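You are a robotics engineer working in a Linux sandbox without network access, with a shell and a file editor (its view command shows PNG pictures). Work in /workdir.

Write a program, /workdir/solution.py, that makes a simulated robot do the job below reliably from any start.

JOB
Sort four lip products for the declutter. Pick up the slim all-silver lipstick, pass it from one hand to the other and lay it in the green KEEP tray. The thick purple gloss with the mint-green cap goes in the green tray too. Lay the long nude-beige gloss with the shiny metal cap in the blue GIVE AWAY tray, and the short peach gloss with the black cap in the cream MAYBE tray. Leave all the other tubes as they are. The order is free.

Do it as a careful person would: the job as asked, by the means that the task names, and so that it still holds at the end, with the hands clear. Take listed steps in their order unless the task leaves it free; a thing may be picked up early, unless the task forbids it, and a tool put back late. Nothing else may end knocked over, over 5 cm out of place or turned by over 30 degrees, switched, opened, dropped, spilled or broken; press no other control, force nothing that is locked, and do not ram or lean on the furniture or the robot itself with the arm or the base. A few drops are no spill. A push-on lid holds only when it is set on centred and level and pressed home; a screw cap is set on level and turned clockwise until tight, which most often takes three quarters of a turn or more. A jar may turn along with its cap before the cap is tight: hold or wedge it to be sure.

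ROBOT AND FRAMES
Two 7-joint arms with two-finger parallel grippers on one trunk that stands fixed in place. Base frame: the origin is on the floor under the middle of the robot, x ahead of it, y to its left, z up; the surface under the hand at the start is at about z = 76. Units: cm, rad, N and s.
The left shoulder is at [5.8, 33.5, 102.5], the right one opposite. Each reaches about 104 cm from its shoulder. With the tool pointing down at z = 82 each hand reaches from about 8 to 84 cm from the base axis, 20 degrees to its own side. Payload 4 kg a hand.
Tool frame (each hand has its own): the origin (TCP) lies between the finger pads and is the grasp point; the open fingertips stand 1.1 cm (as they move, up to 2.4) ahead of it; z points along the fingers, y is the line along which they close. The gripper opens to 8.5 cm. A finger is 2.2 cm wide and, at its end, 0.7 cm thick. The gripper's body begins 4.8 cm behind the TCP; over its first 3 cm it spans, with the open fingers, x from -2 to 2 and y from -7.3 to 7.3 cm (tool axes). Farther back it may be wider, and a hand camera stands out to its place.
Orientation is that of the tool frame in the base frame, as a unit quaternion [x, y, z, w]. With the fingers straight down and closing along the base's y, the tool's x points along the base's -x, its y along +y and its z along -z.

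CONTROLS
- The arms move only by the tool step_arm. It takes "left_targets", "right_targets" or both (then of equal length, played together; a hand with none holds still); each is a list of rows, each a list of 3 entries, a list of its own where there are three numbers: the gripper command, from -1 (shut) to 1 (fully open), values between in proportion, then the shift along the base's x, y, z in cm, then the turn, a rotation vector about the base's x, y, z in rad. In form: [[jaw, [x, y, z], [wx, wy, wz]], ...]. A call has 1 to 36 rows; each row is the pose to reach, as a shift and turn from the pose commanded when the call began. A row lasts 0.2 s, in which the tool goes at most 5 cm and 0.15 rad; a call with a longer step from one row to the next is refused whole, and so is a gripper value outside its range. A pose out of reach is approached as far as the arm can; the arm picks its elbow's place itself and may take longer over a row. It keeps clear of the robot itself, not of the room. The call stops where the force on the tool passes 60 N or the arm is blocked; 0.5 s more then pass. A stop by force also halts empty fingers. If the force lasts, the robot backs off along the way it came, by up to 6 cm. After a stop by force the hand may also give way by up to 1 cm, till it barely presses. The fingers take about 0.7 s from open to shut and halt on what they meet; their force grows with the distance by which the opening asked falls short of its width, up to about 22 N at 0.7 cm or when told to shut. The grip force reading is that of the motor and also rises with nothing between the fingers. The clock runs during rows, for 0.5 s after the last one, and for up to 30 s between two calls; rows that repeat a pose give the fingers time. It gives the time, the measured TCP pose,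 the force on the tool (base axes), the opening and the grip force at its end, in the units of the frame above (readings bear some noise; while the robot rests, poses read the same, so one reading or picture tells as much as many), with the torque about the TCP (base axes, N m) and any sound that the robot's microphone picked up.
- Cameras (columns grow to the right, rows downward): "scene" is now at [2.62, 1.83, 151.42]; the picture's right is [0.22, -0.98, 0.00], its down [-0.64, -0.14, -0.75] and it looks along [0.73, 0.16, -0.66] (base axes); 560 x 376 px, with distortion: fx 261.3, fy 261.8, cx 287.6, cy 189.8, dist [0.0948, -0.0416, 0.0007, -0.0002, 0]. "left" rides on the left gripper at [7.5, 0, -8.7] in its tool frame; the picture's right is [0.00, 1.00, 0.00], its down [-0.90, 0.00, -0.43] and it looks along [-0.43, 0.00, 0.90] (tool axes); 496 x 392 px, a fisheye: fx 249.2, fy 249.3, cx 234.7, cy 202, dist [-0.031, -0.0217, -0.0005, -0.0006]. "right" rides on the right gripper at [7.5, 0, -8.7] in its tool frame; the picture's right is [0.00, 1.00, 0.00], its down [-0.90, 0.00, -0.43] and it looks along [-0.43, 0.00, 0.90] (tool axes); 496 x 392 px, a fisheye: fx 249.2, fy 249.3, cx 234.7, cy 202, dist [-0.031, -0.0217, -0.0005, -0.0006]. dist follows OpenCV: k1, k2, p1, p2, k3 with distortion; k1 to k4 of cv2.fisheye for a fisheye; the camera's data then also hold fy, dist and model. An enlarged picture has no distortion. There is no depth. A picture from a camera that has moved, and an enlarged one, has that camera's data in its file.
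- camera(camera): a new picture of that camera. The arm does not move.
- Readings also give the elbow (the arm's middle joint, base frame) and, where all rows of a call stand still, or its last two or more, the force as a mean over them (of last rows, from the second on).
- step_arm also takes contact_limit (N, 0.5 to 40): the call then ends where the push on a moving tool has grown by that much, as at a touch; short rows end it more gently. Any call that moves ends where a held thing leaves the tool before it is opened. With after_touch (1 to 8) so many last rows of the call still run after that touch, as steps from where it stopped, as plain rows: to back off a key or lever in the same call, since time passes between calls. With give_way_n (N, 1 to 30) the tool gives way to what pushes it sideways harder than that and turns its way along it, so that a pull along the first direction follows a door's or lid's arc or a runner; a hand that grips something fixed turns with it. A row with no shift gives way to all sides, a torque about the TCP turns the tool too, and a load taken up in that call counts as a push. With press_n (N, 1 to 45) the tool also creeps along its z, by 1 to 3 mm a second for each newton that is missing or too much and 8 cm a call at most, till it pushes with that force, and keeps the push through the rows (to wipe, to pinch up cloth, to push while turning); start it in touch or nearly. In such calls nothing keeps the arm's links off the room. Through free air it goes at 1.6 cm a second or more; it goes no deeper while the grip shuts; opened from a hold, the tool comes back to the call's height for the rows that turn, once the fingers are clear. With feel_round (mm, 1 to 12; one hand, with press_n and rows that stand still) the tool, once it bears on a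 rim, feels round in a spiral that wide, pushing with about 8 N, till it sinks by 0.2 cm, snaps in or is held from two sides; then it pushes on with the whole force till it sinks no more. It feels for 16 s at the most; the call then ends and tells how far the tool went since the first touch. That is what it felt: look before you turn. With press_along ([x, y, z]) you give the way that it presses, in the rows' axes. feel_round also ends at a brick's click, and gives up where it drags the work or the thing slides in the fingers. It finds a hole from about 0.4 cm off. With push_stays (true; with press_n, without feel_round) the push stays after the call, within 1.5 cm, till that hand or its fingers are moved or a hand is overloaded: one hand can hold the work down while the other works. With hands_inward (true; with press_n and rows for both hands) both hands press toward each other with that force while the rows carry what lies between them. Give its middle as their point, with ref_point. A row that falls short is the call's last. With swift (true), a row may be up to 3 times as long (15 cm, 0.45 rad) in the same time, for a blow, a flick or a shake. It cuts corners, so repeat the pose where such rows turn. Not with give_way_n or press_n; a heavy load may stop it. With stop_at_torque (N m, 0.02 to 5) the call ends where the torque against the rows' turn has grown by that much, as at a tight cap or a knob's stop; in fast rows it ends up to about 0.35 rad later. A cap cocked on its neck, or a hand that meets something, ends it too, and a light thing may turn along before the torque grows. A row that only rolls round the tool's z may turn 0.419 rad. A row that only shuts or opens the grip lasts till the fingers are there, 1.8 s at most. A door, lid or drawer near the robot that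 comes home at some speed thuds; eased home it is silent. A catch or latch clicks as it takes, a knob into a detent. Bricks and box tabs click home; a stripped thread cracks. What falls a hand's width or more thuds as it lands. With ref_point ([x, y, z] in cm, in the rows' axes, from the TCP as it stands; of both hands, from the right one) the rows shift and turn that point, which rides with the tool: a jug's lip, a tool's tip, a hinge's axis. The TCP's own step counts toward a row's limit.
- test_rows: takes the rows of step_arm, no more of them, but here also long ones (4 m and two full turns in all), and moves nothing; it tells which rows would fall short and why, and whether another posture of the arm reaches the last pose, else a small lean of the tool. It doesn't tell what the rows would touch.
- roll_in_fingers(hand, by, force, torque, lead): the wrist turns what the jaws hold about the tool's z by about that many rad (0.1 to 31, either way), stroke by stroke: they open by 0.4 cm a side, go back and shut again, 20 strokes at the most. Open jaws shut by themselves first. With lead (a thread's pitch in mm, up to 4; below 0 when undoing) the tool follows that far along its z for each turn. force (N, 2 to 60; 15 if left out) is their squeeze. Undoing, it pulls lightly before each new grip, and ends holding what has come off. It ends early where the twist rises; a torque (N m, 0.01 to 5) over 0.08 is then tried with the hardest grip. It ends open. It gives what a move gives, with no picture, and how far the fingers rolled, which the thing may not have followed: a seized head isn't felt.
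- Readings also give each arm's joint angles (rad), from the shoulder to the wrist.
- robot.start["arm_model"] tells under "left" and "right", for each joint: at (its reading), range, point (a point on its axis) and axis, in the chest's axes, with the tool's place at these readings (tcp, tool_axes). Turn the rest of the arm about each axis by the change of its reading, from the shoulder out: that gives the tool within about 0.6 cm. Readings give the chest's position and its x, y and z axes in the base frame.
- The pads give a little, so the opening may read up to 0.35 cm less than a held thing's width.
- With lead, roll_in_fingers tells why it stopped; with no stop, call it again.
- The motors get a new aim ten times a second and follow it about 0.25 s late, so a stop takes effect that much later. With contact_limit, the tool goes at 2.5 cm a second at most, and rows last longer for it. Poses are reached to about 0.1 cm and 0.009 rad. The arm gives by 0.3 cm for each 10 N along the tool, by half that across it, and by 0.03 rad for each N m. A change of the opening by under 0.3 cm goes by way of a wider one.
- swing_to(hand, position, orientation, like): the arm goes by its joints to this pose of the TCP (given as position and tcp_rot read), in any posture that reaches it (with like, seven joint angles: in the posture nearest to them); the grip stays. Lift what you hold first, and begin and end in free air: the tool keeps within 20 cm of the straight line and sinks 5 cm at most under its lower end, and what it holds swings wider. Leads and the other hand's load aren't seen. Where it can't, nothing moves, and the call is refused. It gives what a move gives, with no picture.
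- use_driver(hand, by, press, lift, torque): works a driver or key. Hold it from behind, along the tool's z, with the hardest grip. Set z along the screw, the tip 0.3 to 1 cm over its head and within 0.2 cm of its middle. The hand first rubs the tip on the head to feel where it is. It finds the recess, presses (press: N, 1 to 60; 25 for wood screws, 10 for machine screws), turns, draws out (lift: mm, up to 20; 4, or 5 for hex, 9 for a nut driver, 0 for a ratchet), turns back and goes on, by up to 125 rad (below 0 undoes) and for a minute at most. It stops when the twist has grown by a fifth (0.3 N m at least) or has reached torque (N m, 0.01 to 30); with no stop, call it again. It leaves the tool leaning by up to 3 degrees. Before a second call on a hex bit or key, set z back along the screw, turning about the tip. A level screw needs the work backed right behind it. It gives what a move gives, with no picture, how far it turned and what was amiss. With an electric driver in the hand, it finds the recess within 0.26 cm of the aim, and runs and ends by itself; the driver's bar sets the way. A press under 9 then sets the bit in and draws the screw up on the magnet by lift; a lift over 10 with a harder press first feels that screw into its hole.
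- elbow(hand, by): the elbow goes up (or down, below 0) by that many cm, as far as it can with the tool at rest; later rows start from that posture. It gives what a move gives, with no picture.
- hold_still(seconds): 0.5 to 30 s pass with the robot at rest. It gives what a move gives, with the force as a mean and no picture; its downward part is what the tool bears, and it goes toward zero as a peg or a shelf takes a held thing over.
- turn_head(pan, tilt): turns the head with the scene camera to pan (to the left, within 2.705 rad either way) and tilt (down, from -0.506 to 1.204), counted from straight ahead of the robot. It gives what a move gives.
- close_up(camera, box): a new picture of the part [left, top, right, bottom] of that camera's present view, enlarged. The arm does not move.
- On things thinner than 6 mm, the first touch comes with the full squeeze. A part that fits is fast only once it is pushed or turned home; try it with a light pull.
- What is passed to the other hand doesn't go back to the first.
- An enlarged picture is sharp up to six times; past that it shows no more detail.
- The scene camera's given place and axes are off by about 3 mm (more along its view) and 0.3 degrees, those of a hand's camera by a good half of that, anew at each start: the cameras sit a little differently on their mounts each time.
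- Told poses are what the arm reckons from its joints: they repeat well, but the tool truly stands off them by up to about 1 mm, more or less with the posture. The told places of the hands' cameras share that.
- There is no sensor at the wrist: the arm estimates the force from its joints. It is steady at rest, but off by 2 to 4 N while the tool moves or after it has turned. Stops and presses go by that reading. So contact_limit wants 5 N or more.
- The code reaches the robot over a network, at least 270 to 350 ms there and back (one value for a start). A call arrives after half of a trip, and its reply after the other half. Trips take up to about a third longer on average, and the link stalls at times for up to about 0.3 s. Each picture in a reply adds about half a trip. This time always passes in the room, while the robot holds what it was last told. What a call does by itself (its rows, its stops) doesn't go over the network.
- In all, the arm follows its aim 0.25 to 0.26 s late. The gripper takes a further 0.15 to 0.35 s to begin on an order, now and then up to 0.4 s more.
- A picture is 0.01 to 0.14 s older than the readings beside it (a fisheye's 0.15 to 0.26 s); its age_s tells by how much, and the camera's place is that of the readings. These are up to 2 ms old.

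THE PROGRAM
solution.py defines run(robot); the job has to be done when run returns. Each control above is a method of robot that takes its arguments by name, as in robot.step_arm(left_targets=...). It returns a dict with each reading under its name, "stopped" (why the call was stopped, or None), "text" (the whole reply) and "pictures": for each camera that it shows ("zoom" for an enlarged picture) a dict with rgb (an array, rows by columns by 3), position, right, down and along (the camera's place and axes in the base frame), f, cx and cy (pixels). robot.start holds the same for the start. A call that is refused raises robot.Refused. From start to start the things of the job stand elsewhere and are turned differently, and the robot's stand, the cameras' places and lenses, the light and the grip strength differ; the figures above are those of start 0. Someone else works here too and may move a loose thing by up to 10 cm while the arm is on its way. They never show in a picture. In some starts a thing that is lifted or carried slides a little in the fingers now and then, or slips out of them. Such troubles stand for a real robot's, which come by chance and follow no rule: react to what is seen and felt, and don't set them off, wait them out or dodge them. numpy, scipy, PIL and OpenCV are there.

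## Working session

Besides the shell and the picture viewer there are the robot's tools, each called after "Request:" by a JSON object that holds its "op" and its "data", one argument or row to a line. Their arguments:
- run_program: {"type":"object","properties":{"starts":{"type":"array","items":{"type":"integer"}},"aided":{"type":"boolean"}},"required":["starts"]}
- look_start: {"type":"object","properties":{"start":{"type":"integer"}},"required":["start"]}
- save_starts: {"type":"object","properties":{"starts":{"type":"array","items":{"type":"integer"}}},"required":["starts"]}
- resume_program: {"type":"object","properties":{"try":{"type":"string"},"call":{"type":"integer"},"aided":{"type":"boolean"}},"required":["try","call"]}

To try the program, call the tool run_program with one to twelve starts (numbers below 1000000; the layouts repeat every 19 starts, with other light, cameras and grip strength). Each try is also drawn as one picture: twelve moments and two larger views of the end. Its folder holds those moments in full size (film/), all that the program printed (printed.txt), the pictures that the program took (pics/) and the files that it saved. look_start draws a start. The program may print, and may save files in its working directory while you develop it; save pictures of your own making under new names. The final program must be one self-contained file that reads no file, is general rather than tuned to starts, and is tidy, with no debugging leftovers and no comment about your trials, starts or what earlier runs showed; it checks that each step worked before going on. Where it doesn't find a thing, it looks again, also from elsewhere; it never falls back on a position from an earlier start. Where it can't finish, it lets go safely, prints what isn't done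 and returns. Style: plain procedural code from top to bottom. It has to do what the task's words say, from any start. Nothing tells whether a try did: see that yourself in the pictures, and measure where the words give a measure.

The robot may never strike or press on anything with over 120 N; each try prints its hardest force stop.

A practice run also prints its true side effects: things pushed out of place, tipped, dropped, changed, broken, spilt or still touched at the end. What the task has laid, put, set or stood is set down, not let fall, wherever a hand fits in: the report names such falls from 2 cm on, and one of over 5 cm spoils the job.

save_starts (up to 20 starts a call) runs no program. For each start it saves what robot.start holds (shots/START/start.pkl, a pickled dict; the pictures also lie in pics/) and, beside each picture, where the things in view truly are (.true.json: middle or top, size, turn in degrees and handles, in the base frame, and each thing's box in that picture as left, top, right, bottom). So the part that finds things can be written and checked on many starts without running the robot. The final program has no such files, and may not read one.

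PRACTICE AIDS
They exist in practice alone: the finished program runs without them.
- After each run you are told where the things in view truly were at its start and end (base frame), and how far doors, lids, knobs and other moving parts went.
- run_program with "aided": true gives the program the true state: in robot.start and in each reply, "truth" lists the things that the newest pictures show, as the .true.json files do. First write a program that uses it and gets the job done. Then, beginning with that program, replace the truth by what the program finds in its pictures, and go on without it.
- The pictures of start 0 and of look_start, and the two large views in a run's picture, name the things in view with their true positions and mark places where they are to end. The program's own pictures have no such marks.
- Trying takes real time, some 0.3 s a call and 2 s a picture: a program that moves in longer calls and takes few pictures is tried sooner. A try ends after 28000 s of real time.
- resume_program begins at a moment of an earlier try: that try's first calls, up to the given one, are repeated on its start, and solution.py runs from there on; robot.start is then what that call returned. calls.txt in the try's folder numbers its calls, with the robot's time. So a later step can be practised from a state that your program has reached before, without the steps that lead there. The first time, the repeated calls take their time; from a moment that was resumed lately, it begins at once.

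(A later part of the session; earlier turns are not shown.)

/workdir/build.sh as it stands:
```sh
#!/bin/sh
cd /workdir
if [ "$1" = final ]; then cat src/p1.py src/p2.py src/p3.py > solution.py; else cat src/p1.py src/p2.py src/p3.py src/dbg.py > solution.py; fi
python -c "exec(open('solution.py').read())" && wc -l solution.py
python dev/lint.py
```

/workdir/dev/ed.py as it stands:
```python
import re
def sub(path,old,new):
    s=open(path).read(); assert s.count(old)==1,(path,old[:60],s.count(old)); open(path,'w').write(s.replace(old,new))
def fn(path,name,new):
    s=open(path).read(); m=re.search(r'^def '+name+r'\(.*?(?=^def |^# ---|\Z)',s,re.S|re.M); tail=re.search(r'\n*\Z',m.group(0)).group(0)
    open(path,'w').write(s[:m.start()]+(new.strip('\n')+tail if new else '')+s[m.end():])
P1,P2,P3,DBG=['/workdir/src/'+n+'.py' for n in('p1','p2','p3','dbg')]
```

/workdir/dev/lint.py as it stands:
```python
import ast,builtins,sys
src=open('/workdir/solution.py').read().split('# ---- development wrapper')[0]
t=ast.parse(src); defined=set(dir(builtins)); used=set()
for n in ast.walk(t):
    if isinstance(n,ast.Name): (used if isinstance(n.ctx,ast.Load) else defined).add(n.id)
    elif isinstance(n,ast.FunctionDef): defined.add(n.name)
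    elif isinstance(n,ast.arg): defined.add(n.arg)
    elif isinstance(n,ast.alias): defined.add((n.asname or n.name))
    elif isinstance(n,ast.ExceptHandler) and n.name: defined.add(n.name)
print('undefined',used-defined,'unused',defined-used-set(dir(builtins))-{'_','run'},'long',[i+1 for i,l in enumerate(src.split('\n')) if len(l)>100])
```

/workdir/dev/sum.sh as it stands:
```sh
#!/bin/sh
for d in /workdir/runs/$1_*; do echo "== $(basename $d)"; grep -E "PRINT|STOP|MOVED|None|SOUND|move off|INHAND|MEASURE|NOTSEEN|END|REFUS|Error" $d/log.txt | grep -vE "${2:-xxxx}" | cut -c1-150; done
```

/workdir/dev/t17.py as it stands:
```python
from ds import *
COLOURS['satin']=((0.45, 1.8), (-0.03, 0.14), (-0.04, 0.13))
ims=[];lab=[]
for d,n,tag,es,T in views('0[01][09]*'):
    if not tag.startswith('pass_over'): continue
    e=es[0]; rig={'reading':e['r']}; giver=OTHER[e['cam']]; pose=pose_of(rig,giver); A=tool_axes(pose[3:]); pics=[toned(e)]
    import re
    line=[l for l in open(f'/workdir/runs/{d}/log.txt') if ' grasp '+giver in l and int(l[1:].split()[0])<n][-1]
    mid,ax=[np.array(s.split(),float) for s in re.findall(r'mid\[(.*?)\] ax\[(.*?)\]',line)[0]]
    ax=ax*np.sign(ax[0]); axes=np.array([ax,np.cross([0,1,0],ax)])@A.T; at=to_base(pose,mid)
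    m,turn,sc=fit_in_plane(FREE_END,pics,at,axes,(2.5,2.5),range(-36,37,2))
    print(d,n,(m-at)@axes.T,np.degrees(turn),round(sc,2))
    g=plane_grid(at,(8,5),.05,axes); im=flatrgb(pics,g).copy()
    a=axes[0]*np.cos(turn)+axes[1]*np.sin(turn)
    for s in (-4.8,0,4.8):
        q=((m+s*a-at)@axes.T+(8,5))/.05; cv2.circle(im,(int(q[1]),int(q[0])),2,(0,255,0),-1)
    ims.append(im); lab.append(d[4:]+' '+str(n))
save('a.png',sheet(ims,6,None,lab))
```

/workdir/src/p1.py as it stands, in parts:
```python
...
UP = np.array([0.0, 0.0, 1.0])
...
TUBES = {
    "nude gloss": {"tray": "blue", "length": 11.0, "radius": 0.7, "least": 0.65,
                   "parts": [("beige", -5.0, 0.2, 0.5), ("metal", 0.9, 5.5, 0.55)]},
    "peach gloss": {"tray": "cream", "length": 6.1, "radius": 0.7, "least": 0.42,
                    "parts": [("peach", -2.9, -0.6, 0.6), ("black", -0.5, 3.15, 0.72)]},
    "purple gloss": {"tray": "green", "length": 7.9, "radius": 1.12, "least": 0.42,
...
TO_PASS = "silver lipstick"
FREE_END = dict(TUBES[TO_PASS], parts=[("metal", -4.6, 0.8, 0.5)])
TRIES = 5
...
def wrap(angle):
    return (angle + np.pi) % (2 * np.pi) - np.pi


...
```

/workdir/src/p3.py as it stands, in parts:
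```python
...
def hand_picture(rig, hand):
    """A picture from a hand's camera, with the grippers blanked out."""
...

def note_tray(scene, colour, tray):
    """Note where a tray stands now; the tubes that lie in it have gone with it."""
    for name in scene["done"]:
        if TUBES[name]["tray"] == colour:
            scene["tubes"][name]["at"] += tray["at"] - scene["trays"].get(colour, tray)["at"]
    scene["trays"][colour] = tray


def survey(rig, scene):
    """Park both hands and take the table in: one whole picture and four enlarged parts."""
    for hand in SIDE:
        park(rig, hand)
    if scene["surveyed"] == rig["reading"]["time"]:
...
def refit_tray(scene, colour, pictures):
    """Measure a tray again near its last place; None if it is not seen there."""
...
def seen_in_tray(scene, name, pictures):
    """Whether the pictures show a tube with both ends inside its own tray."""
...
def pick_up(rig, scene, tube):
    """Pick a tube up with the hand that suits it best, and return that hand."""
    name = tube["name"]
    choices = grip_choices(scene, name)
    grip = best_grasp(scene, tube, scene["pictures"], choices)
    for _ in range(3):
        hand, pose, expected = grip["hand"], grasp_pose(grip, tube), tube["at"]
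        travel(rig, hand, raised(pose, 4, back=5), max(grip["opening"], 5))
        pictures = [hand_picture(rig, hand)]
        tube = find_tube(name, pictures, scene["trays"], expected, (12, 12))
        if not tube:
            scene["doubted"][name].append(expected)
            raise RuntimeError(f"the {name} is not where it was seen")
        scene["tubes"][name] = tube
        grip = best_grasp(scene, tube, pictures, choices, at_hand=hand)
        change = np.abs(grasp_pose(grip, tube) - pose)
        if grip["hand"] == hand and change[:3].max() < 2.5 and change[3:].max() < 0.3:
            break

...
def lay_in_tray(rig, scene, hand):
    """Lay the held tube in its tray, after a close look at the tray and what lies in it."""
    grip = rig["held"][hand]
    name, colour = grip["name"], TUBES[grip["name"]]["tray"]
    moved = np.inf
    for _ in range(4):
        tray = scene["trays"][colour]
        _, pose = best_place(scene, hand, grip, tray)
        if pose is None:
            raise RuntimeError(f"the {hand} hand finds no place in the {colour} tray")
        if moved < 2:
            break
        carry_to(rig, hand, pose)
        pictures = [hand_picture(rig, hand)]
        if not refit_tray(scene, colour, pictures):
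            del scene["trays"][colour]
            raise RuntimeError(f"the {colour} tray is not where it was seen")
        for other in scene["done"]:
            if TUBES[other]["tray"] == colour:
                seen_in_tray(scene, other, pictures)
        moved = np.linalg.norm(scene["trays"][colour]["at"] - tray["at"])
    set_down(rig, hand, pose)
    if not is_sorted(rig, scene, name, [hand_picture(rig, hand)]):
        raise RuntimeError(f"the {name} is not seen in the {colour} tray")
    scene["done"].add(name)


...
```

View /workdir/runs/011_start1/film.png

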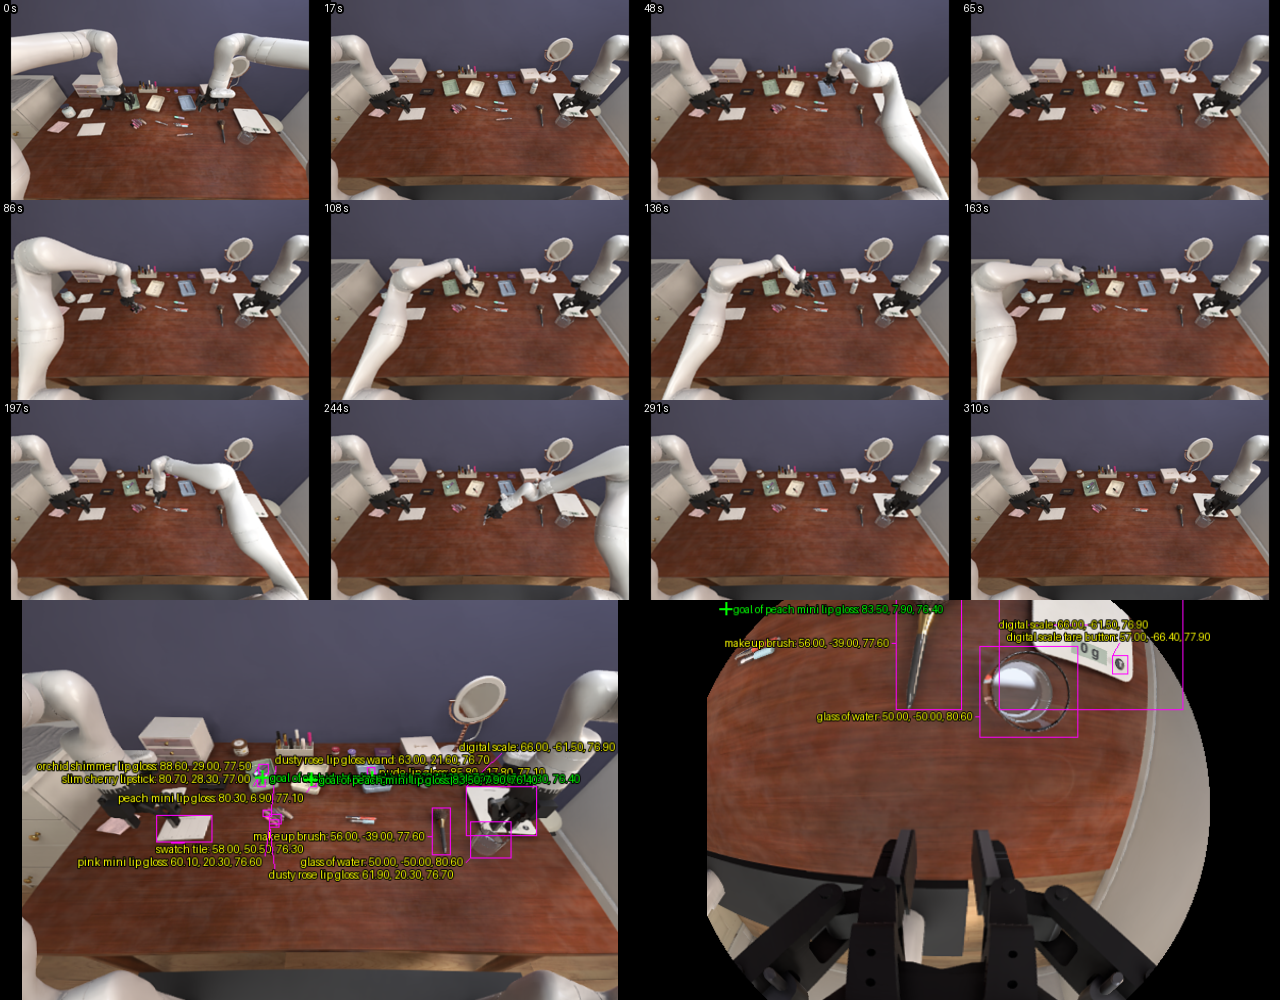

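```bash
cd /workdir/dev && python - <<'E'
from ed import *
fn(P3,'note_tray','''
def note_tray(scene, colour, tray):
    """Note where a tray stands now; the tubes that lie in it have gone with it."""
    last = scene["trays"].get(colour, tray)
    turn = wrap(2 * (tray["angle"] - last["angle"])) / 2
    for name in scene["done"]:
        if TUBES[name]["tray"] == colour:
            tube = scene["tubes"][name]
            tube["at"] = tray["at"] + Rotation.from_rotvec(turn * UP).apply(tube["at"] - last["at"])
            tube["angle"] += turn
    scene["trays"][colour] = tray
''')
sub(P3,'''        pictures = [hand_picture(rig, hand)]
        if not refit_tray(scene, colour, pictures):
''','''        if not refit_tray(scene, colour, [hand_picture(rig, hand)]):
''')
sub(P3,'''        for other in scene["done"]:
            if TUBES[other]["tray"] == colour:
                seen_in_tray(scene, other, pictures)
''','')
sub(P1,'("metal", -4.6, 0.8, 0.5)','("metal", -4.4, 0.8, 0.5)')
E
cd /workdir && ./build.sh && cd dev && sed -i "s/views('0\[01\]\[09\]\*')/views('01*')/" t17.py && python t17.py
```

```text
1145 solution.py
undefined set() unused set() long []
010_start1 90 [ 0.3  -0.85] 20.0 0.73
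010_start1 121 [0.22 0.52] 2.0 0.55
010_start10 125 [-0.26  0.2 ] 2.0 0.76
010_start11 110 [0.14 0.04] 2.0 0.74
010_start12 115 [0.3  0.12] 0.0 0.71
010_start13 129 [-0.26 -0.04] 2.0 0.77
010_start3 100 [0.38 0.28] 0.0 0.71
010_start5 88 [0.22 0.12] 0.0 0.66
010_start7 107 [0.14 0.2 ] 2.0 0.63
011_start1 106 [0.3  0.44] -2.0 0.66
011_start12 93 [0.3  0.12] 2.0 0.69
011_start2 91 [ 0.14 -0.04] -2.0 0.73
011_start4 90 [0.3 0.2] 2.0 0.75
011_start6 114 [ 0.14 -0.12] 2.0 0.75
011_start8 89 [0.38 0.36] 2.0 0.55
```

Request:
{"op": "run_program", "data": {
  "starts": [1909,1914,1915,1916,1917,1918,3800,3803],
  "aided": true
}}

```text
start 1909: the program ran to its end; ended at 302 s after 121 calls; force stops 0; side effects: none; picture: runs/012_start1909/film.png
truly, at the start (base frame, cm): slim cherry lipstick middle [62.0, -4.6, 76.6], turned -22.0 degrees; keep tray top [79.7, 27.0, 76.4], turned -11.0 degrees; orchid shimmer lip gloss middle [67.5, -17.1, 77.1], turned -14.0 degrees; nude lip gloss middle [52.9, -16.5, 76.7], turned -174.0 degrees; give away tray top [88.0, -23.1, 76.4], turned 72.0 degrees; peach mini lip gloss middle [59.0, 16.3, 76.7], turned -39.0 degrees; maybe tray top [82.5, 1.8, 76.4], turned -122.0 degrees; peach mini lip gloss wand middle [60.0, 17.5, 76.7], turned -39.0 degrees; pink mini lip gloss middle [60.1, 15.3, 76.6], turned -39.0 degrees; pink mini lip gloss wand middle [60.9, 16.3, 76.6], turned -39.0 degrees; dusty rose lip gloss middle [61.9, 15.3, 76.7], turned -40.0 degrees; dusty rose lip gloss wand middle [63.0, 16.6, 76.7], turned -40.0 degrees; nude lip gloss wand middle [53.1, -18.4, 76.7], turned -174.0 degrees; plum lip gloss middle [62.7, 13.9, 76.7], turned -40.0 degrees; plum lip gloss wand middle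 [63.8, 15.1, 76.7], turned -40.0 degrees; slim lilac lip gloss middle [64.1, 13.6, 76.5], turned -41.0 degrees
truly, at the end (base frame, cm): slim cherry lipstick middle [80.9, 25.3, 77.0], turned 125.0 degrees; keep tray top [79.7, 27.0, 76.4], turned -11.0 degrees; orchid shimmer lip gloss middle [76.0, 26.9, 77.5], turned -54.0 degrees; nude lip gloss middle [88.9, -23.0, 77.1], turned 125.0 degrees; give away tray top [88.0, -23.1, 76.4], turned 72.0 degrees; peach mini lip gloss middle [81.8, 0.3, 77.1], turned -30.0 degrees; maybe tray top [82.5, 1.8, 76.4], turned -122.0 degrees; glass of water middle [50.0, -55.0, 80.6], turned -90.0 degrees; makeup brush middle [56.0, -44.0, 77.6], turned -10.0 degrees; swatch tile middle [58.0, 45.5, 76.3], turned -87.0 degrees; clear lip gloss wand middle [60.3, -17.1, 76.7], turned 176.0 degrees; coral lip gloss middle [61.7, -18.2, 76.7], turned -4.0 degrees; pink mini lip gloss wand middle [60.9, 16.3, 76.6], turned -39.0 degrees; digital scale tare button middle [57.0, -71.4, 77.9], slid to -0.0 (shut 0.0, open 0.2); pink mini lip gloss middle [60.1, 15.3, 76.6], turned -39.0 degrees; cotton pad middle [60.3, 68.6, 76.3], its own corners [[57.1, 74.0, 76.3], [55.4, 65.8, 76.3], [63.5, 63.2, 76.3], [65.2, 71.6, 76.3]], 100% lying open
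truly, parts that move: spray button slides from 0 (shut) to 6 (open) mm: -0 at the start, -0 to -0 on the way, -0 at the end; pocket mirror lid turns from 0 (shut) to 125 (open) degrees: -0 at the start, -0 to -0 on the way, -0 at the end; digital scale tare button slides from 0 (shut) to 2 (open) mm: -0 at the start, -0 to -0 on the way, -0 at the end; lip palette lid turns from 0 (shut) to 125 (open) degrees: -0 at the start, -0 to -0 on the way, -0 at the end

start 1914: the program ran to its end; ended at 355 s after 149 calls; force stops 0; side effects: none; picture: runs/012_start1914/film.png
truly, at the start (base frame, cm): slim cherry lipstick middle [62.0, -4.6, 76.6], turned -22.0 degrees; keep tray top [85.7, 21.6, 76.4], turned 166.0 degrees; orchid shimmer lip gloss middle [67.5, -17.1, 77.1], turned -14.0 degrees; nude lip gloss middle [52.9, -16.5, 76.7], turned -174.0 degrees; give away tray top [81.7, -21.6, 76.4], turned 148.0 degrees; peach mini lip gloss middle [59.0, 16.3, 76.7], turned -39.0 degrees; maybe tray top [86.2, 0.0, 76.4], turned -91.0 degrees; nude lip gloss wand middle [53.1, -18.4, 76.7], turned -174.0 degrees; clear lip gloss wand middle [60.3, -17.1, 76.7], turned 176.0 degrees; clear lip gloss middle [60.4, -15.2, 76.7], turned 176.0 degrees; coral lip gloss middle [61.7, -18.2, 76.7], turned -4.0 degrees; coral lip gloss wand middle [61.9, -16.4, 76.7], turned -4.0 degrees; orchid shimmer lip gloss wand middle [67.9, -15.7, 77.1], turned -14.0 degrees; slim cherry lipstick cap middle [63.8, -0.1, 76.6], turned -22.0 degrees; pink mini lip gloss middle [60.1, 15.3, 76.6], turned -39.0 degrees; makeup brush middle [56.0, -44.0, 77.6], turned -10.0 degrees
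truly, at the end (base frame, cm): slim cherry lipstick middle [86.4, 19.7, 77.0], turned 119.0 degrees; keep tray top [85.7, 21.6, 76.4], turned 166.0 degrees; orchid shimmer lip gloss middle [84.4, 23.5, 77.5], turned 108.0 degrees; nude lip gloss middle [83.1, -21.9, 77.1], turned 78.0 degrees; give away tray top [81.7, -21.6, 76.4], turned 148.0 degrees; peach mini lip gloss middle [85.4, 0.4, 77.1], turned -11.0 degrees; maybe tray top [86.2, 0.0, 76.4], turned -91.0 degrees; glass of water middle [50.0, -55.0, 80.6], turned -90.0 degrees; makeup brush middle [56.0, -44.0, 77.6], turned -10.0 degrees; swatch tile middle [58.0, 45.5, 76.3], turned -87.0 degrees; clear lip gloss wand middle [60.3, -17.1, 76.7], turned 176.0 degrees; coral lip gloss middle [61.7, -18.2, 76.7], turned -4.0 degrees; pink mini lip gloss wand middle [60.9, 16.3, 76.6], turned -39.0 degrees; spray button middle [80.0, -44.0, 89.2], slid to -0.0 (shut 0.0, open 0.6); digital scale tare button middle [57.0, -71.4, 77.9], slid to -0.0 (shut 0.0, open 0.2); pink mini lip gloss middle [60.1, 15.3, 76.6], turned -39.0 degrees
truly, parts that move: spray button slides from 0 (shut) to 6 (open) mm: -0 at the start, -0 to -0 on the way, -0 at the end; pocket mirror lid turns from 0 (shut) to 125 (open) degrees: -0 at the start, -0 to -0 on the way, -0 at the end; digital scale tare button slides from 0 (shut) to 2 (open) mm: -0 at the start, -0 to -0 on the way, -0 at the end; lip palette lid turns from 0 (shut) to 125 (open) degrees: -0 at the start, -0 to -0 on the way, -0 at the end

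start 1915: the program ran to its end; ended at 329 s after 137 calls; force stops 0; side effects: none; picture: runs/012_start1915/film.png
truly, at the start (base frame, cm): slim cherry lipstick middle [62.0, -4.6, 76.6], turned -22.0 degrees; keep tray top [87.1, 22.9, 76.4], turned -163.0 degrees; orchid shimmer lip gloss middle [67.5, -17.1, 77.1], turned -14.0 degrees; nude lip gloss middle [52.9, -16.5, 76.7], turned -174.0 degrees; give away tray top [73.1, -31.7, 76.4], turned -93.0 degrees; peach mini lip gloss middle [59.0, 16.3, 76.7], turned -39.0 degrees; maybe tray top [83.2, 0.4, 76.4], turned -153.0 degrees; nude lip gloss wand middle [53.1, -18.4, 76.7], turned -174.0 degrees; pink mini lip gloss middle [60.1, 15.3, 76.6], turned -39.0 degrees; peach mini lip gloss wand middle [60.0, 17.5, 76.7], turned -39.0 degrees; dusty rose lip gloss middle [61.9, 15.3, 76.7], turned -40.0 degrees; pink mini lip gloss wand middle [60.9, 16.3, 76.6], turned -39.0 degrees; plum lip gloss middle [62.7, 13.9, 76.7], turned -40.0 degrees; clear lip gloss wand middle [60.3, -17.1, 76.7], turned 176.0 degrees; pearl lip oil middle [63.6, 10.8, 76.9], turned -40.0 degrees; slim lilac lip gloss middle [64.1, 13.6, 76.5], turned -41.0 degrees
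truly, at the end (base frame, cm): slim cherry lipstick middle [88.4, 25.0, 77.0], turned 54.0 degrees; keep tray top [87.1, 22.9, 76.4], turned -163.0 degrees; orchid shimmer lip gloss middle [86.8, 20.9, 77.3], turned -96.0 degrees; nude lip gloss middle [73.9, -29.8, 77.1], turned 156.0 degrees; give away tray top [73.1, -31.7, 76.4], turned -93.0 degrees; peach mini lip gloss middle [81.3, -1.8, 77.1], turned -30.0 degrees; maybe tray top [83.2, 0.4, 76.4], turned -153.0 degrees; glass of water middle [50.0, -55.0, 80.6], turned -90.0 degrees; makeup brush middle [56.0, -44.0, 77.6], turned -10.0 degrees; swatch tile middle [58.0, 45.5, 76.3], turned -87.0 degrees; clear lip gloss wand middle [60.3, -17.1, 76.7], turned 176.0 degrees; coral lip gloss middle [61.7, -18.2, 76.7], turned -4.0 degrees; nude lip gloss wand middle [73.1, -31.6, 77.1], turned 156.0 degrees; pink mini lip gloss wand middle [60.9, 16.3, 76.6], turned -39.0 degrees; spray button middle [80.0, -44.0, 89.2], slid to -0.0 (shut 0.0, open 0.6); digital scale tare button middle [57.0, -71.4, 77.9], slid to -0.0 (shut 0.0, open 0.2)
truly, parts that move: spray button slides from 0 (shut) to 6 (open) mm: -0 at the start, -0 to -0 on the way, -0 at the end; lip palette lid turns from 0 (shut) to 125 (open) degrees: -0 at the start, -0 to -0 on the way, -0 at the end; digital scale tare button slides from 0 (shut) to 2 (open) mm: -0 at the start, -0 to -0 on the way, -0 at the end

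start 1916: the program ran to its end; ended at 329 s after 134 calls; force stops 0; side effects: none; picture: runs/012_start1916/film.png
truly, at the start (base frame, cm): slim cherry lipstick middle [62.0, -4.6, 76.6], turned -22.0 degrees; keep tray top [78.7, 26.4, 76.4], turned -13.0 degrees; orchid shimmer lip gloss middle [67.5, -17.1, 77.1], turned -14.0 degrees; nude lip gloss middle [52.9, -16.5, 76.7], turned -174.0 degrees; give away tray top [81.8, -23.3, 76.4], turned -147.0 degrees; peach mini lip gloss middle [59.0, 16.3, 76.7], turned -39.0 degrees; maybe tray top [79.2, -0.2, 76.4], turned -16.0 degrees; nude lip gloss wand middle [53.1, -18.4, 76.7], turned -174.0 degrees; clear lip gloss wand middle [60.3, -17.1, 76.7], turned 176.0 degrees; coral lip gloss middle [61.7, -18.2, 76.7], turned -4.0 degrees; clear lip gloss middle [60.4, -15.2, 76.7], turned 176.0 degrees; peach mini lip gloss wand middle [60.0, 17.5, 76.7], turned -39.0 degrees; pink mini lip gloss middle [60.1, 15.3, 76.6], turned -39.0 degrees; pink mini lip gloss wand middle [60.9, 16.3, 76.6], turned -39.0 degrees; coral lip gloss wand middle [61.9, -16.4, 76.7], turned -4.0 degrees; dusty rose lip gloss middle [61.9, 15.3, 76.7], turned -40.0 degrees
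truly, at the end (base frame, cm): slim cherry lipstick middle [79.8, 24.6, 77.0], turned 126.0 degrees; keep tray top [78.7, 26.4, 76.4], turned -13.0 degrees; orchid shimmer lip gloss middle [75.0, 26.5, 77.5], turned -48.0 degrees; nude lip gloss middle [83.3, -22.5, 77.1], turned 114.0 degrees; give away tray top [81.8, -23.3, 76.4], turned -147.0 degrees; peach mini lip gloss middle [75.8, -1.1, 77.1], turned -53.0 degrees; maybe tray top [79.2, -0.2, 76.4], turned -16.0 degrees; glass of water middle [50.0, -55.0, 80.6], turned -90.0 degrees; makeup brush middle [56.0, -44.0, 77.6], turned -10.0 degrees; swatch tile middle [58.0, 45.5, 76.3], turned -87.0 degrees; clear lip gloss wand middle [60.3, -17.1, 76.7], turned 176.0 degrees; coral lip gloss middle [61.7, -18.2, 76.7], turned -4.0 degrees; pink mini lip gloss wand middle [60.9, 16.3, 76.6], turned -39.0 degrees; spray button middle [80.0, -44.0, 89.2], slid to -0.0 (shut 0.0, open 0.6); digital scale tare button middle [57.0, -71.4, 77.9], slid to -0.0 (shut 0.0, open 0.2); pink mini lip gloss middle [60.1, 15.3, 76.6], turned -39.0 degrees
truly, parts that move: spray button slides from 0 (shut) to 6 (open) mm: -0 at the start, -0 to -0 on the way, -0 at the end; pocket mirror lid turns from 0 (shut) to 125 (open) degrees: -0 at the start, -0 to -0 on the way, -0 at the end; digital scale tare button slides from 0 (shut) to 2 (open) mm: -0 at the start, -0 to -0 on the way, -0 at the end; lip palette lid turns from 0 (shut) to 125 (open) degrees: -0 at the start, -0 to -0 on the way, -0 at the end

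start 1917: the program ran to its end; ended at 340 s after 140 calls; force stops 0; side effects: none; picture: runs/012_start1917/film.png
truly, at the start (base frame, cm): slim cherry lipstick middle [62.0, -4.6, 76.6], turned -22.0 degrees; keep tray top [84.7, 26.3, 76.4], turned -174.0 degrees; orchid shimmer lip gloss middle [67.5, -17.1, 77.1], turned -14.0 degrees; nude lip gloss middle [52.9, -16.5, 76.7], turned -174.0 degrees; give away tray top [84.5, -25.9, 76.4], turned 77.0 degrees; peach mini lip gloss middle [59.0, 16.3, 76.7], turned -39.0 degrees; maybe tray top [84.9, -4.8, 76.4], turned 168.0 degrees; peach mini lip gloss wand middle [60.0, 17.5, 76.7], turned -39.0 degrees; pink mini lip gloss middle [60.1, 15.3, 76.6], turned -39.0 degrees; pink mini lip gloss wand middle [60.9, 16.3, 76.6], turned -39.0 degrees; dusty rose lip gloss middle [61.9, 15.3, 76.7], turned -40.0 degrees; plum lip gloss middle [62.7, 13.9, 76.7], turned -40.0 degrees; dusty rose lip gloss wand middle [63.0, 16.6, 76.7], turned -40.0 degrees; plum lip gloss wand middle [63.8, 15.1, 76.7], turned -40.0 degrees; slim lilac lip gloss middle [64.1, 13.6, 76.5], turned -41.0 degrees; pearl lip oil middle [63.6, 10.8, 76.9], turned -40.0 degrees
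truly, at the end (base frame, cm): slim cherry lipstick middle [85.4, 28.2, 77.0], turned 47.0 degrees; keep tray top [84.7, 26.3, 76.4], turned -174.0 degrees; orchid shimmer lip gloss middle [83.0, 24.6, 77.5], turned 60.0 degrees; nude lip gloss middle [85.8, -24.7, 77.1], turned 131.0 degrees; give away tray top [84.5, -25.9, 76.4], turned 77.0 degrees; peach mini lip gloss middle [81.6, -6.4, 77.1], turned -54.0 degrees; maybe tray top [84.9, -4.8, 76.4], turned 168.0 degrees; glass of water middle [50.0, -55.0, 80.6], turned -90.0 degrees; makeup brush middle [56.0, -44.0, 77.6], turned -10.0 degrees; swatch tile middle [58.0, 45.5, 76.3], turned -87.0 degrees; clear lip gloss wand middle [60.3, -17.1, 76.7], turned 176.0 degrees; coral lip gloss middle [61.7, -18.2, 76.7], turned -4.0 degrees; pink mini lip gloss wand middle [60.9, 16.3, 76.6], turned -39.0 degrees; spray button middle [80.0, -44.0, 89.2], slid to -0.0 (shut 0.0, open 0.6); digital scale tare button middle [57.0, -71.4, 77.9], slid to -0.0 (shut 0.0, open 0.2); pink mini lip gloss middle [60.1, 15.3, 76.6], turned -39.0 degrees
truly, parts that move: spray button slides from 0 (shut) to 6 (open) mm: -0 at the start, -0 to -0 on the way, -0 at the end; pocket mirror lid turns from 0 (shut) to 125 (open) degrees: -0 at the start, -0 to -0 on the way, -0 at the end; digital scale tare button slides from 0 (shut) to 2 (open) mm: -0 at the start, -0 to -0 on the way, -0 at the end; lip palette lid turns from 0 (shut) to 125 (open) degrees: -0 at the start, -0 to -0 on the way, -0 at the end

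start 1918: the program ran to its end; ended at 274 s after 114 calls; force stops 0; side effects: none; picture: runs/012_start1918/film.png
truly, at the start (base frame, cm): slim cherry lipstick middle [62.0, -9.6, 76.6], turned -22.0 degrees; keep tray top [81.6, 20.7, 76.4], turned -129.0 degrees; orchid shimmer lip gloss middle [67.5, -22.1, 77.1], turned -14.0 degrees; nude lip gloss middle [52.9, -21.5, 76.7], turned -174.0 degrees; give away tray top [84.3, -28.8, 76.4], turned 60.0 degrees; peach mini lip gloss middle [59.0, 11.3, 76.7], turned -39.0 degrees; maybe tray top [78.0, -5.9, 76.4], turned -173.0 degrees; nude lip gloss wand middle [53.1, -23.4, 76.7], turned -174.0 degrees; clear lip gloss wand middle [60.3, -22.1, 76.7], turned 176.0 degrees; coral lip gloss middle [61.7, -23.2, 76.7], turned -4.0 degrees; clear lip gloss middle [60.4, -20.2, 76.7], turned 176.0 degrees; coral lip gloss wand middle [61.9, -21.3, 76.7], turned -4.0 degrees; peach mini lip gloss wand middle [60.0, 12.5, 76.7], turned -39.0 degrees; pink mini lip gloss middle [60.1, 10.4, 76.6], turned -39.0 degrees; pink mini lip gloss wand middle [60.9, 11.3, 76.6], turned -39.0 degrees; dusty rose lip gloss middle [61.9, 10.3, 76.7], turned -40.0 degrees
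truly, at the end (base frame, cm): slim cherry lipstick middle [81.8, 23.3, 77.0], turned 89.0 degrees; keep tray top [81.6, 20.7, 76.4], turned -129.0 degrees; orchid shimmer lip gloss middle [79.9, 17.7, 77.5], turned -66.0 degrees; nude lip gloss middle [85.7, -28.3, 77.1], turned 126.0 degrees; give away tray top [84.3, -28.8, 76.4], turned 60.0 degrees; peach mini lip gloss middle [76.5, -7.6, 77.1], turned -48.0 degrees; maybe tray top [78.0, -5.9, 76.4], turned -173.0 degrees; swatch tile middle [58.0, 40.5, 76.3], turned -87.0 degrees; glass of water middle [50.0, -60.0, 80.6], turned -90.0 degrees; makeup brush middle [56.0, -49.0, 77.6], turned -10.0 degrees; clear lip gloss wand middle [60.3, -22.1, 76.7], turned 176.0 degrees; coral lip gloss middle [61.7, -23.2, 76.7], turned -4.0 degrees; cotton pad middle [60.3, 63.6, 76.3], its own corners [[57.1, 69.0, 76.3], [55.4, 60.8, 76.3], [63.5, 58.2, 76.3], [65.2, 66.6, 76.3]], 100% lying open; clear lip gloss middle [60.4, -20.2, 76.7], turned 176.0 degrees; dispenser dish middle [71.5, 61.5, 85.1], slid to -0.0 (shut 0.0, open 0.8); coral lip gloss wand middle [61.9, -21.3, 76.7], turned -4.0 degrees
truly, parts that move: dispenser dish slides from 0 (shut) to 8 (open) mm: -0 at the start, -0 to -0 on the way, -0 at the end; pocket mirror lid turns from 0 (shut) to 125 (open) degrees: -0 at the start, -0 to -0 on the way, -0 at the end; spray button slides from 0 (shut) to 6 (open) mm: -0 at the start, -0 to -0 on the way, -0 at the end; lip palette lid turns from 0 (shut) to 125 (open) degrees: -0 at the start, -0 to -0 on the way, -0 at the end

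start 3800: the program ran to its end; ended at 276 s after 115 calls; force stops 0; side effects: none; picture: runs/012_start3800/film.png
truly, at the start (base frame, cm): slim cherry lipstick middle [62.0, 0.4, 76.6], turned -22.0 degrees; keep tray top [77.0, 17.4, 76.4], turned 83.0 degrees; orchid shimmer lip gloss middle [67.5, -12.1, 77.1], turned -14.0 degrees; nude lip gloss middle [52.9, -11.5, 76.7], turned -174.0 degrees; give away tray top [81.1, -20.9, 76.4], turned -115.0 degrees; peach mini lip gloss middle [59.0, 21.3, 76.7], turned -39.0 degrees; maybe tray top [82.2, -2.0, 76.4], turned 7.0 degrees; pink mini lip gloss middle [60.1, 20.4, 76.6], turned -39.0 degrees; peach mini lip gloss wand middle [60.0, 22.5, 76.7], turned -39.0 degrees; pink mini lip gloss wand middle [60.9, 21.3, 76.6], turned -39.0 degrees; dusty rose lip gloss middle [61.9, 20.3, 76.7], turned -40.0 degrees; nude lip gloss wand middle [53.1, -13.4, 76.7], turned -174.0 degrees; plum lip gloss middle [62.7, 18.9, 76.7], turned -40.0 degrees; makeup brush middle [56.0, -39.0, 77.6], turned -10.0 degrees; dusty rose lip gloss wand middle [63.0, 21.6, 76.7], turned -40.0 degrees; plum lip gloss wand middle [63.8, 20.1, 76.7], turned -40.0 degrees
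truly, at the end (base frame, cm): slim cherry lipstick middle [75.1, 19.5, 77.0], turned 120.0 degrees; keep tray top [77.0, 17.4, 76.4], turned 83.0 degrees; orchid shimmer lip gloss middle [75.6, 14.5, 77.5], turned -72.0 degrees; nude lip gloss middle [82.0, -20.7, 77.1], turned 126.0 degrees; give away tray top [81.1, -20.9, 76.4], turned -115.0 degrees; peach mini lip gloss middle [79.6, -4.0, 77.1], turned -36.0 degrees; maybe tray top [82.2, -2.0, 76.4], turned 7.0 degrees; glass of water middle [50.0, -50.0, 80.6], turned -90.0 degrees; makeup brush middle [56.0, -39.0, 77.6], turned -10.0 degrees; swatch tile middle [58.0, 50.5, 76.3], turned -87.0 degrees; digital scale tare button middle [57.0, -66.4, 77.9], slid to -0.0 (shut 0.0, open 0.2); pink mini lip gloss wand middle [60.9, 21.3, 76.6], turned -39.0 degrees; pink mini lip gloss middle [60.1, 20.4, 76.6], turned -39.0 degrees; dusty rose lip gloss wand middle [63.0, 21.6, 76.7], turned -40.0 degrees; dusty rose lip gloss middle [61.9, 20.3, 76.7], turned -40.0 degrees; digital scale middle [66.0, -61.5, 76.9], turned -94.0 degrees
truly, parts that move: spray button slides from 0 (shut) to 6 (open) mm: -0 at the start, -0 to -0 on the way, -0 at the end; digital scale tare button slides from 0 (shut) to 2 (open) mm: -0 at the start, -0 to -0 on the way, -0 at the end; pocket mirror lid turns from 0 (shut) to 125 (open) degrees: -0 at the start, -0 to -0 on the way, -0 at the end

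start 3803: the program ran to its end; ended at 294 s after 123 calls; force stops 0; side effects: none; picture: runs/012_start3803/film.png
truly, at the start (base frame, cm): slim cherry lipstick middle [62.0, -9.6, 76.6], turned -22.0 degrees; keep tray top [79.5, 25.4, 76.4], turned 174.0 degrees; orchid shimmer lip gloss middle [67.5, -22.1, 77.1], turned -14.0 degrees; nude lip gloss middle [52.9, -21.5, 76.7], turned -174.0 degrees; give away tray top [84.9, -32.1, 76.4], turned -157.0 degrees; peach mini lip gloss middle [59.0, 11.3, 76.7], turned -39.0 degrees; maybe tray top [83.4, -1.6, 76.4], turned 3.0 degrees; peach mini lip gloss wand middle [60.0, 12.5, 76.7], turned -39.0 degrees; pink mini lip gloss wand middle [60.9, 11.3, 76.6], turned -39.0 degrees; pink mini lip gloss middle [60.1, 10.3, 76.6], turned -39.0 degrees; dusty rose lip gloss middle [61.9, 10.3, 76.7], turned -40.0 degrees; dusty rose lip gloss wand middle [63.0, 11.6, 76.7], turned -40.0 degrees; nude lip gloss wand middle [53.1, -23.4, 76.7], turned -174.0 degrees; plum lip gloss middle [62.7, 8.9, 76.7], turned -40.0 degrees; plum lip gloss wand middle [63.8, 10.1, 76.7], turned -40.0 degrees; slim lilac lip gloss middle [64.1, 8.6, 76.5], turned -41.0 degrees
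truly, at the end (base frame, cm): slim cherry lipstick middle [80.7, 23.8, 77.0], turned 132.0 degrees; keep tray top [79.5, 25.4, 76.4], turned 174.0 degrees; orchid shimmer lip gloss middle [75.6, 25.0, 77.5], turned -48.0 degrees; nude lip gloss middle [86.5, -31.9, 77.1], turned 95.0 degrees; give away tray top [84.9, -32.1, 76.4], turned -157.0 degrees; peach mini lip gloss middle [80.8, -3.5, 77.1], turned -47.0 degrees; maybe tray top [83.4, -1.6, 76.4], turned 3.0 degrees; swatch tile middle [58.0, 40.5, 76.3], turned -87.0 degrees; glass of water middle [50.0, -60.0, 80.6], turned -90.0 degrees; makeup brush middle [56.0, -49.0, 77.6], turned -10.0 degrees; clear lip gloss wand middle [60.3, -22.1, 76.7], turned 176.0 degrees; coral lip gloss middle [61.7, -23.2, 76.7], turned -4.0 degrees; cotton pad middle [60.3, 63.6, 76.3], its own corners [[57.1, 69.0, 76.3], [55.4, 60.8, 76.3], [63.5, 58.2, 76.3], [65.2, 66.6, 76.3]], 100% lying open; clear lip gloss middle [60.4, -20.2, 76.7], turned 176.0 degrees; dispenser dish middle [71.5, 61.5, 85.1], slid to -0.0 (shut 0.0, open 0.8); coral lip gloss wand middle [61.9, -21.4, 76.7], turned -4.0 degrees
truly, parts that move: dispenser dish slides from 0 (shut) to 8 (open) mm: -0 at the start, -0 to -0 on the way, -0 at the end; pocket mirror lid turns from 0 (shut) to 125 (open) degrees: -0 at the start, -0 to -0 on the way, -0 at the end; spray button slides from 0 (shut) to 6 (open) mm: -0 at the start, -0 to -0 on the way, -0 at the end; lip palette lid turns from 0 (shut) to 125 (open) degrees: -0 at the start, -0 to -0 on the way, -0 at the end
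```

```bash
cd /workdir && dev/sum.sh 012 "move off|find5 silver lipstick None|NOTSEEN.* 5$|INHAND.*silver.*dtilt -?[0-4] w 1"; grep -A45 "find5 purple" runs/012_start1915/log.txt | head -50 | cut -c1-150
```

```text
== 012_start1909
[47 t115] find1 peach gloss None true (array([82.47,  1.47, 77.1 ]), np.float64(1.0471975511965976), 90)
[47 t115] NOTSEEN peach gloss 1
[49 t118] find1 peach gloss None true (array([82.47,  1.47, 77.1 ]), np.float64(1.0471975511965976), 90)
[49 t118] NOTSEEN peach gloss 1
[49 t118] PRINT A step failed: the peach gloss is not seen in the cream tray.
[96 t245] MEASURE [ 0.3 -0.  -0.2] -2
[121 t302] END real 306 cpu 52
== 012_start1914
[114 t277] MEASURE [-0.1  0.  -0.2] -2
[136 t320] find5 nude gloss None true (array([ 81.55, -21.57,  77.1 ]), np.float64(2.9321531433504737), 90)
[149 t355] END real 351 cpu 55
== 012_start1915
[68 t166] STOPPED step_arm stopped in row 13 (right hand): the held thing left the tool; the commanded pose is now the measured one
[68 t166] INHAND right purple gloss [-3.19  7.38  4.76] dtilt 0 w 1.12
[69 t168] PRINT A step failed: the right hand has not got the purple gloss.
[111 t270] MEASURE [ 0.06 -0.   -0.12] -2
[137 t328] END real 341 cpu 55
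== 012_start1916
[54 t123] find5 purple gloss None true (array([ 67.77, -16.  ,  77.1 ]), np.float64(1.3264502315156905), 90)
[56 t134] find1 purple gloss None true (array([ 67.77, -16.  ,  77.1 ]), np.float64(1.3264502315156905), 90)
[58 t139] find1 purple gloss None true (array([ 67.77, -16.  ,  77.1 ]), np.float64(1.3264502315156905), 90)
[60 t144] find1 purple gloss None true (array([ 67.77, -16.  ,  77.1 ]), np.float64(1.3264502315156905), 90)
[64 t156] find1 purple gloss None true (array([ 67.77, -16.  ,  77.1 ]), np.float64(1.3264502315156905), 90)
[68 t168] find1 purple gloss None true (array([ 67.77, -16.  ,  77.1 ]), np.float64(1.3264502315156905), 90)
[70 t173] find1 purple gloss None true (array([ 67.77, -16.  ,  77.1 ]), np.float64(1.3264502315156905), 90)
[109 t273] MEASURE [ 0.38 -0.   -0.04] 0
[134 t329] END real 338 cpu 51
== 012_start1917
[114 t280] MEASURE [ 0.06 -0.   -0.36] -2
[140 t340] END real 336 cpu 54
== 012_start1918
[89 t218] MEASURE [ 0.38 -0.   -0.12] 0
[114 t274] END real 305 cpu 50
== 012_start3800
[62 t147] INHAND right purple gloss [-0.43  0.01 -0.24] dtilt 0 w 2.33
[88 t216] MEASURE [-0.15  0.   -0.29] 0
[102 t247] find1 silver lipstick None true (array([72.98, 18.27, 77.  ]), np.float64(3.6651914291880923), 90)
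[102 t247] NOTSEEN silver lipstick 1
[115 t275] END real 294 cpu 48
== 012_start3803
[89 t221] MEASURE [ 0.3 -0.  -0.2] 0
[110 t260] find5 nude gloss None true (array([ 84.93, -32.04,  77.1 ]), np.float64(3.2288591161895095), 90)
[123 t294] END real 326 cpu 53
[54 t122] find5 purple gloss [ 67.63 -16.57  77.12] 79 s0.81 err [-0.58  0.  ] 3 z77.1 tilt90
[54 t122] grasp left c7.7 p55 ends0 mid[-0.49  0.    1.54] ax[-0.57 -0.   -0.82] tray 4.6
[57 t138] find1 purple gloss [ 67.83 -16.43  77.12] 77 s0.91 err [-0.4  -0.16] 1 z77.1 tilt90
[57 t138] grasp right c7.6 p0 ends0 mid[0.   0.   1.42] ax[1. 0. 0.] table 4.6
[61 t152] find1 purple gloss [ 67.73 -16.2   77.12] 77 s0.96 err [-0.2 -0. ] 1 z77.1 tilt90
[61 t152] grasp right c5.6 p0 ends0 mid[0.   0.   1.42] ax[1. 0. 0.] table 4.6
[66 t161] jaw right 1.14 w 2.29 F 39.3 [0.1, -0.7, 1.6] [ 67.72 -16.32  78.62]
[67 t163] place right c0.1 [52.4  -1.8  78.54 90.    0.    0.  ]
[68 t166] STOPPED step_arm stopped in row 13 (right hand): the held thing left the tool; the commanded pose is now the measured one
[68 t166] INHAND right purple gloss [-3.19  7.38  4.76] dtilt 0 w 1.12
[69 t168] jaw right 4.24 w 4.24 F 0.1 [0.8, -0.1, -0.7] [52.37 -1.78 83.04]
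[69 t168] PRINT A step failed: the right hand has not got the purple gloss.
[76 t174] find5 purple gloss [59.65 -5.53 77.12] 85 s0.67 err [-0.56  0.03] 3 z76.9 tilt90
[76 t174] grasp left c8.8 p30 ends0 mid[1.63 0.   2.84] ax[-0.87 -0.   -0.5 ] tray 3.6
[78 t189] find1 purple gloss [59.8  -5.23 77.12] 82 s0.84 err [-0.24 -0.08] 0 z76.9 tilt90
[78 t189] grasp left c7.6 p20 ends0 mid[1.88 0.   2.44] ax[-0.94 -0.   -0.34] tray 3.0
[83 t198] jaw left 1.14 w 2.31 F 38.3 [-0.2, -2.5, 0.8] [60.19 -2.5  78.83]
[84 t200] place left c0.6 [82.53 20.41 79.17 -6.   20.    0.  ]
[86 t205] tray 1 green [87.36 23.08] 18 err [0.26 0.18 0.65]
[86 t205] place left c0.6 [83.23 21.29 79.17 -6.   20.    0.  ]
[89 t212] jaw left 2.94 w 2.91 F 0.0 [0.3, -0.4, -0.4] [83.26 21.29 79.17]
[92 t216] tray 1 green [87.32 23.08] 17 err [0.22 0.18 0.22]
[92 t216] find1 purple gloss [85.93 21.13 77.52] 175 s0.81 err [-0.24 -0.14] 1 z77.3 tilt90
[99 t222] find5 silver lipstick [63.79 -3.06 76.62] 73 s0.90 err [-0.48 -0.09] 1 z76.6 tilt90
[99 t222] grasp right c5.1 p0 ends0 mid[-2.7   0.    1.94] ax[1. 0. 0.] hand 3.6
[101 t239] find1 silver lipstick [63.79 -2.77 76.62] 73 s0.87 err [-0.21  0.  ] 1 z76.6 tilt90
[101 t239] grasp right c3.1 p0 ends0 mid[-2.7   0.    1.94] ax[1. 0. 0.] hand 3.6
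[106 t248] jaw right 0.14 w 1.25 F 38.5 [1.1, 0.6, -1.1] [64.53 -0.22 78.62]
[109 t264] INHAND right silver lipstick [ 0.13 -0.46  0.46] dtilt -1 w 1.25
[111 t270] MEASURE [ 0.06 -0.   -0.12] -2
[114 t276] jaw left 0.14 w 1.17 F 39.2 [-0.9, 1.9, 0.4] [48.58  2.16 83.14]
[115 t278] INHAND left silver lipstick [ 0.4 -0.4 -0.3] dtilt -1 w 1.17
[115 t278] jaw right 2.84 w 2.81 F 0.0 [-1.2, 3.4, -2.0] [52.35 -2.3  81.39]
[117 t283] place left c1.7 [ 87.32  24.66  79.17 -36.    30.     0.  ]
[119 t293] INHAND left silver lipstick [0.29 0.06 0.19] dtilt 0 w 1.17
[120 t293] tray 1 green [87.37 22.88] 17 err [ 0.27 -0.02  0.39]
[120 t293] place left c2.0 [ 88.03  25.38  79.17 -36.    30.     0.  ]
[123 t301] jaw left 1.94 w 1.95 F 0.2 [-0.8, -2.2, -0.6] [88.03 25.39 79.13]
[126 t305] tray 1 green [87.39 22.92] 17 err [0.29 0.02 0.1 ]
[126 t305] find1 silver lipstick [90.75 23.44 77.02] -36 s0.82 err [0.37 0.12] 0 z77.0 tilt90
[133 t311] find5 nude gloss [ 73.17 -31.73  77.1 ] -112 s0.94 err [0.48 0.12] 2 z77.1 tilt90
[133 t311] find5 peach gloss [81.75 -1.05 77.1 ] 60 s0.92 err [-0.48 -0.02] 0 z77.1 tilt90
[133 t311] find5 purple gloss [85.81 20.2  77.52] 173 s0.81 err [-0.22  0.8 ] -1 z77.3 tilt90
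[133 t311] find5 silver lipstick None true (array([86.42, 26.44, 77.  ]), np.float64(2.5132741228718345), 90)
[133 t311] NOTSEEN silver lipstick 5
[135 t322] tray 1 green [87.35 23.07] 17 err [0.25 0.17 0.2 ]
[135 t322] find1 silver lipstick [90.67 23.63 77.02] -36 s0.84 err [0.19 0.23] 0 z77.0 tilt90
[137 t328] END real 341 cpu 55
```

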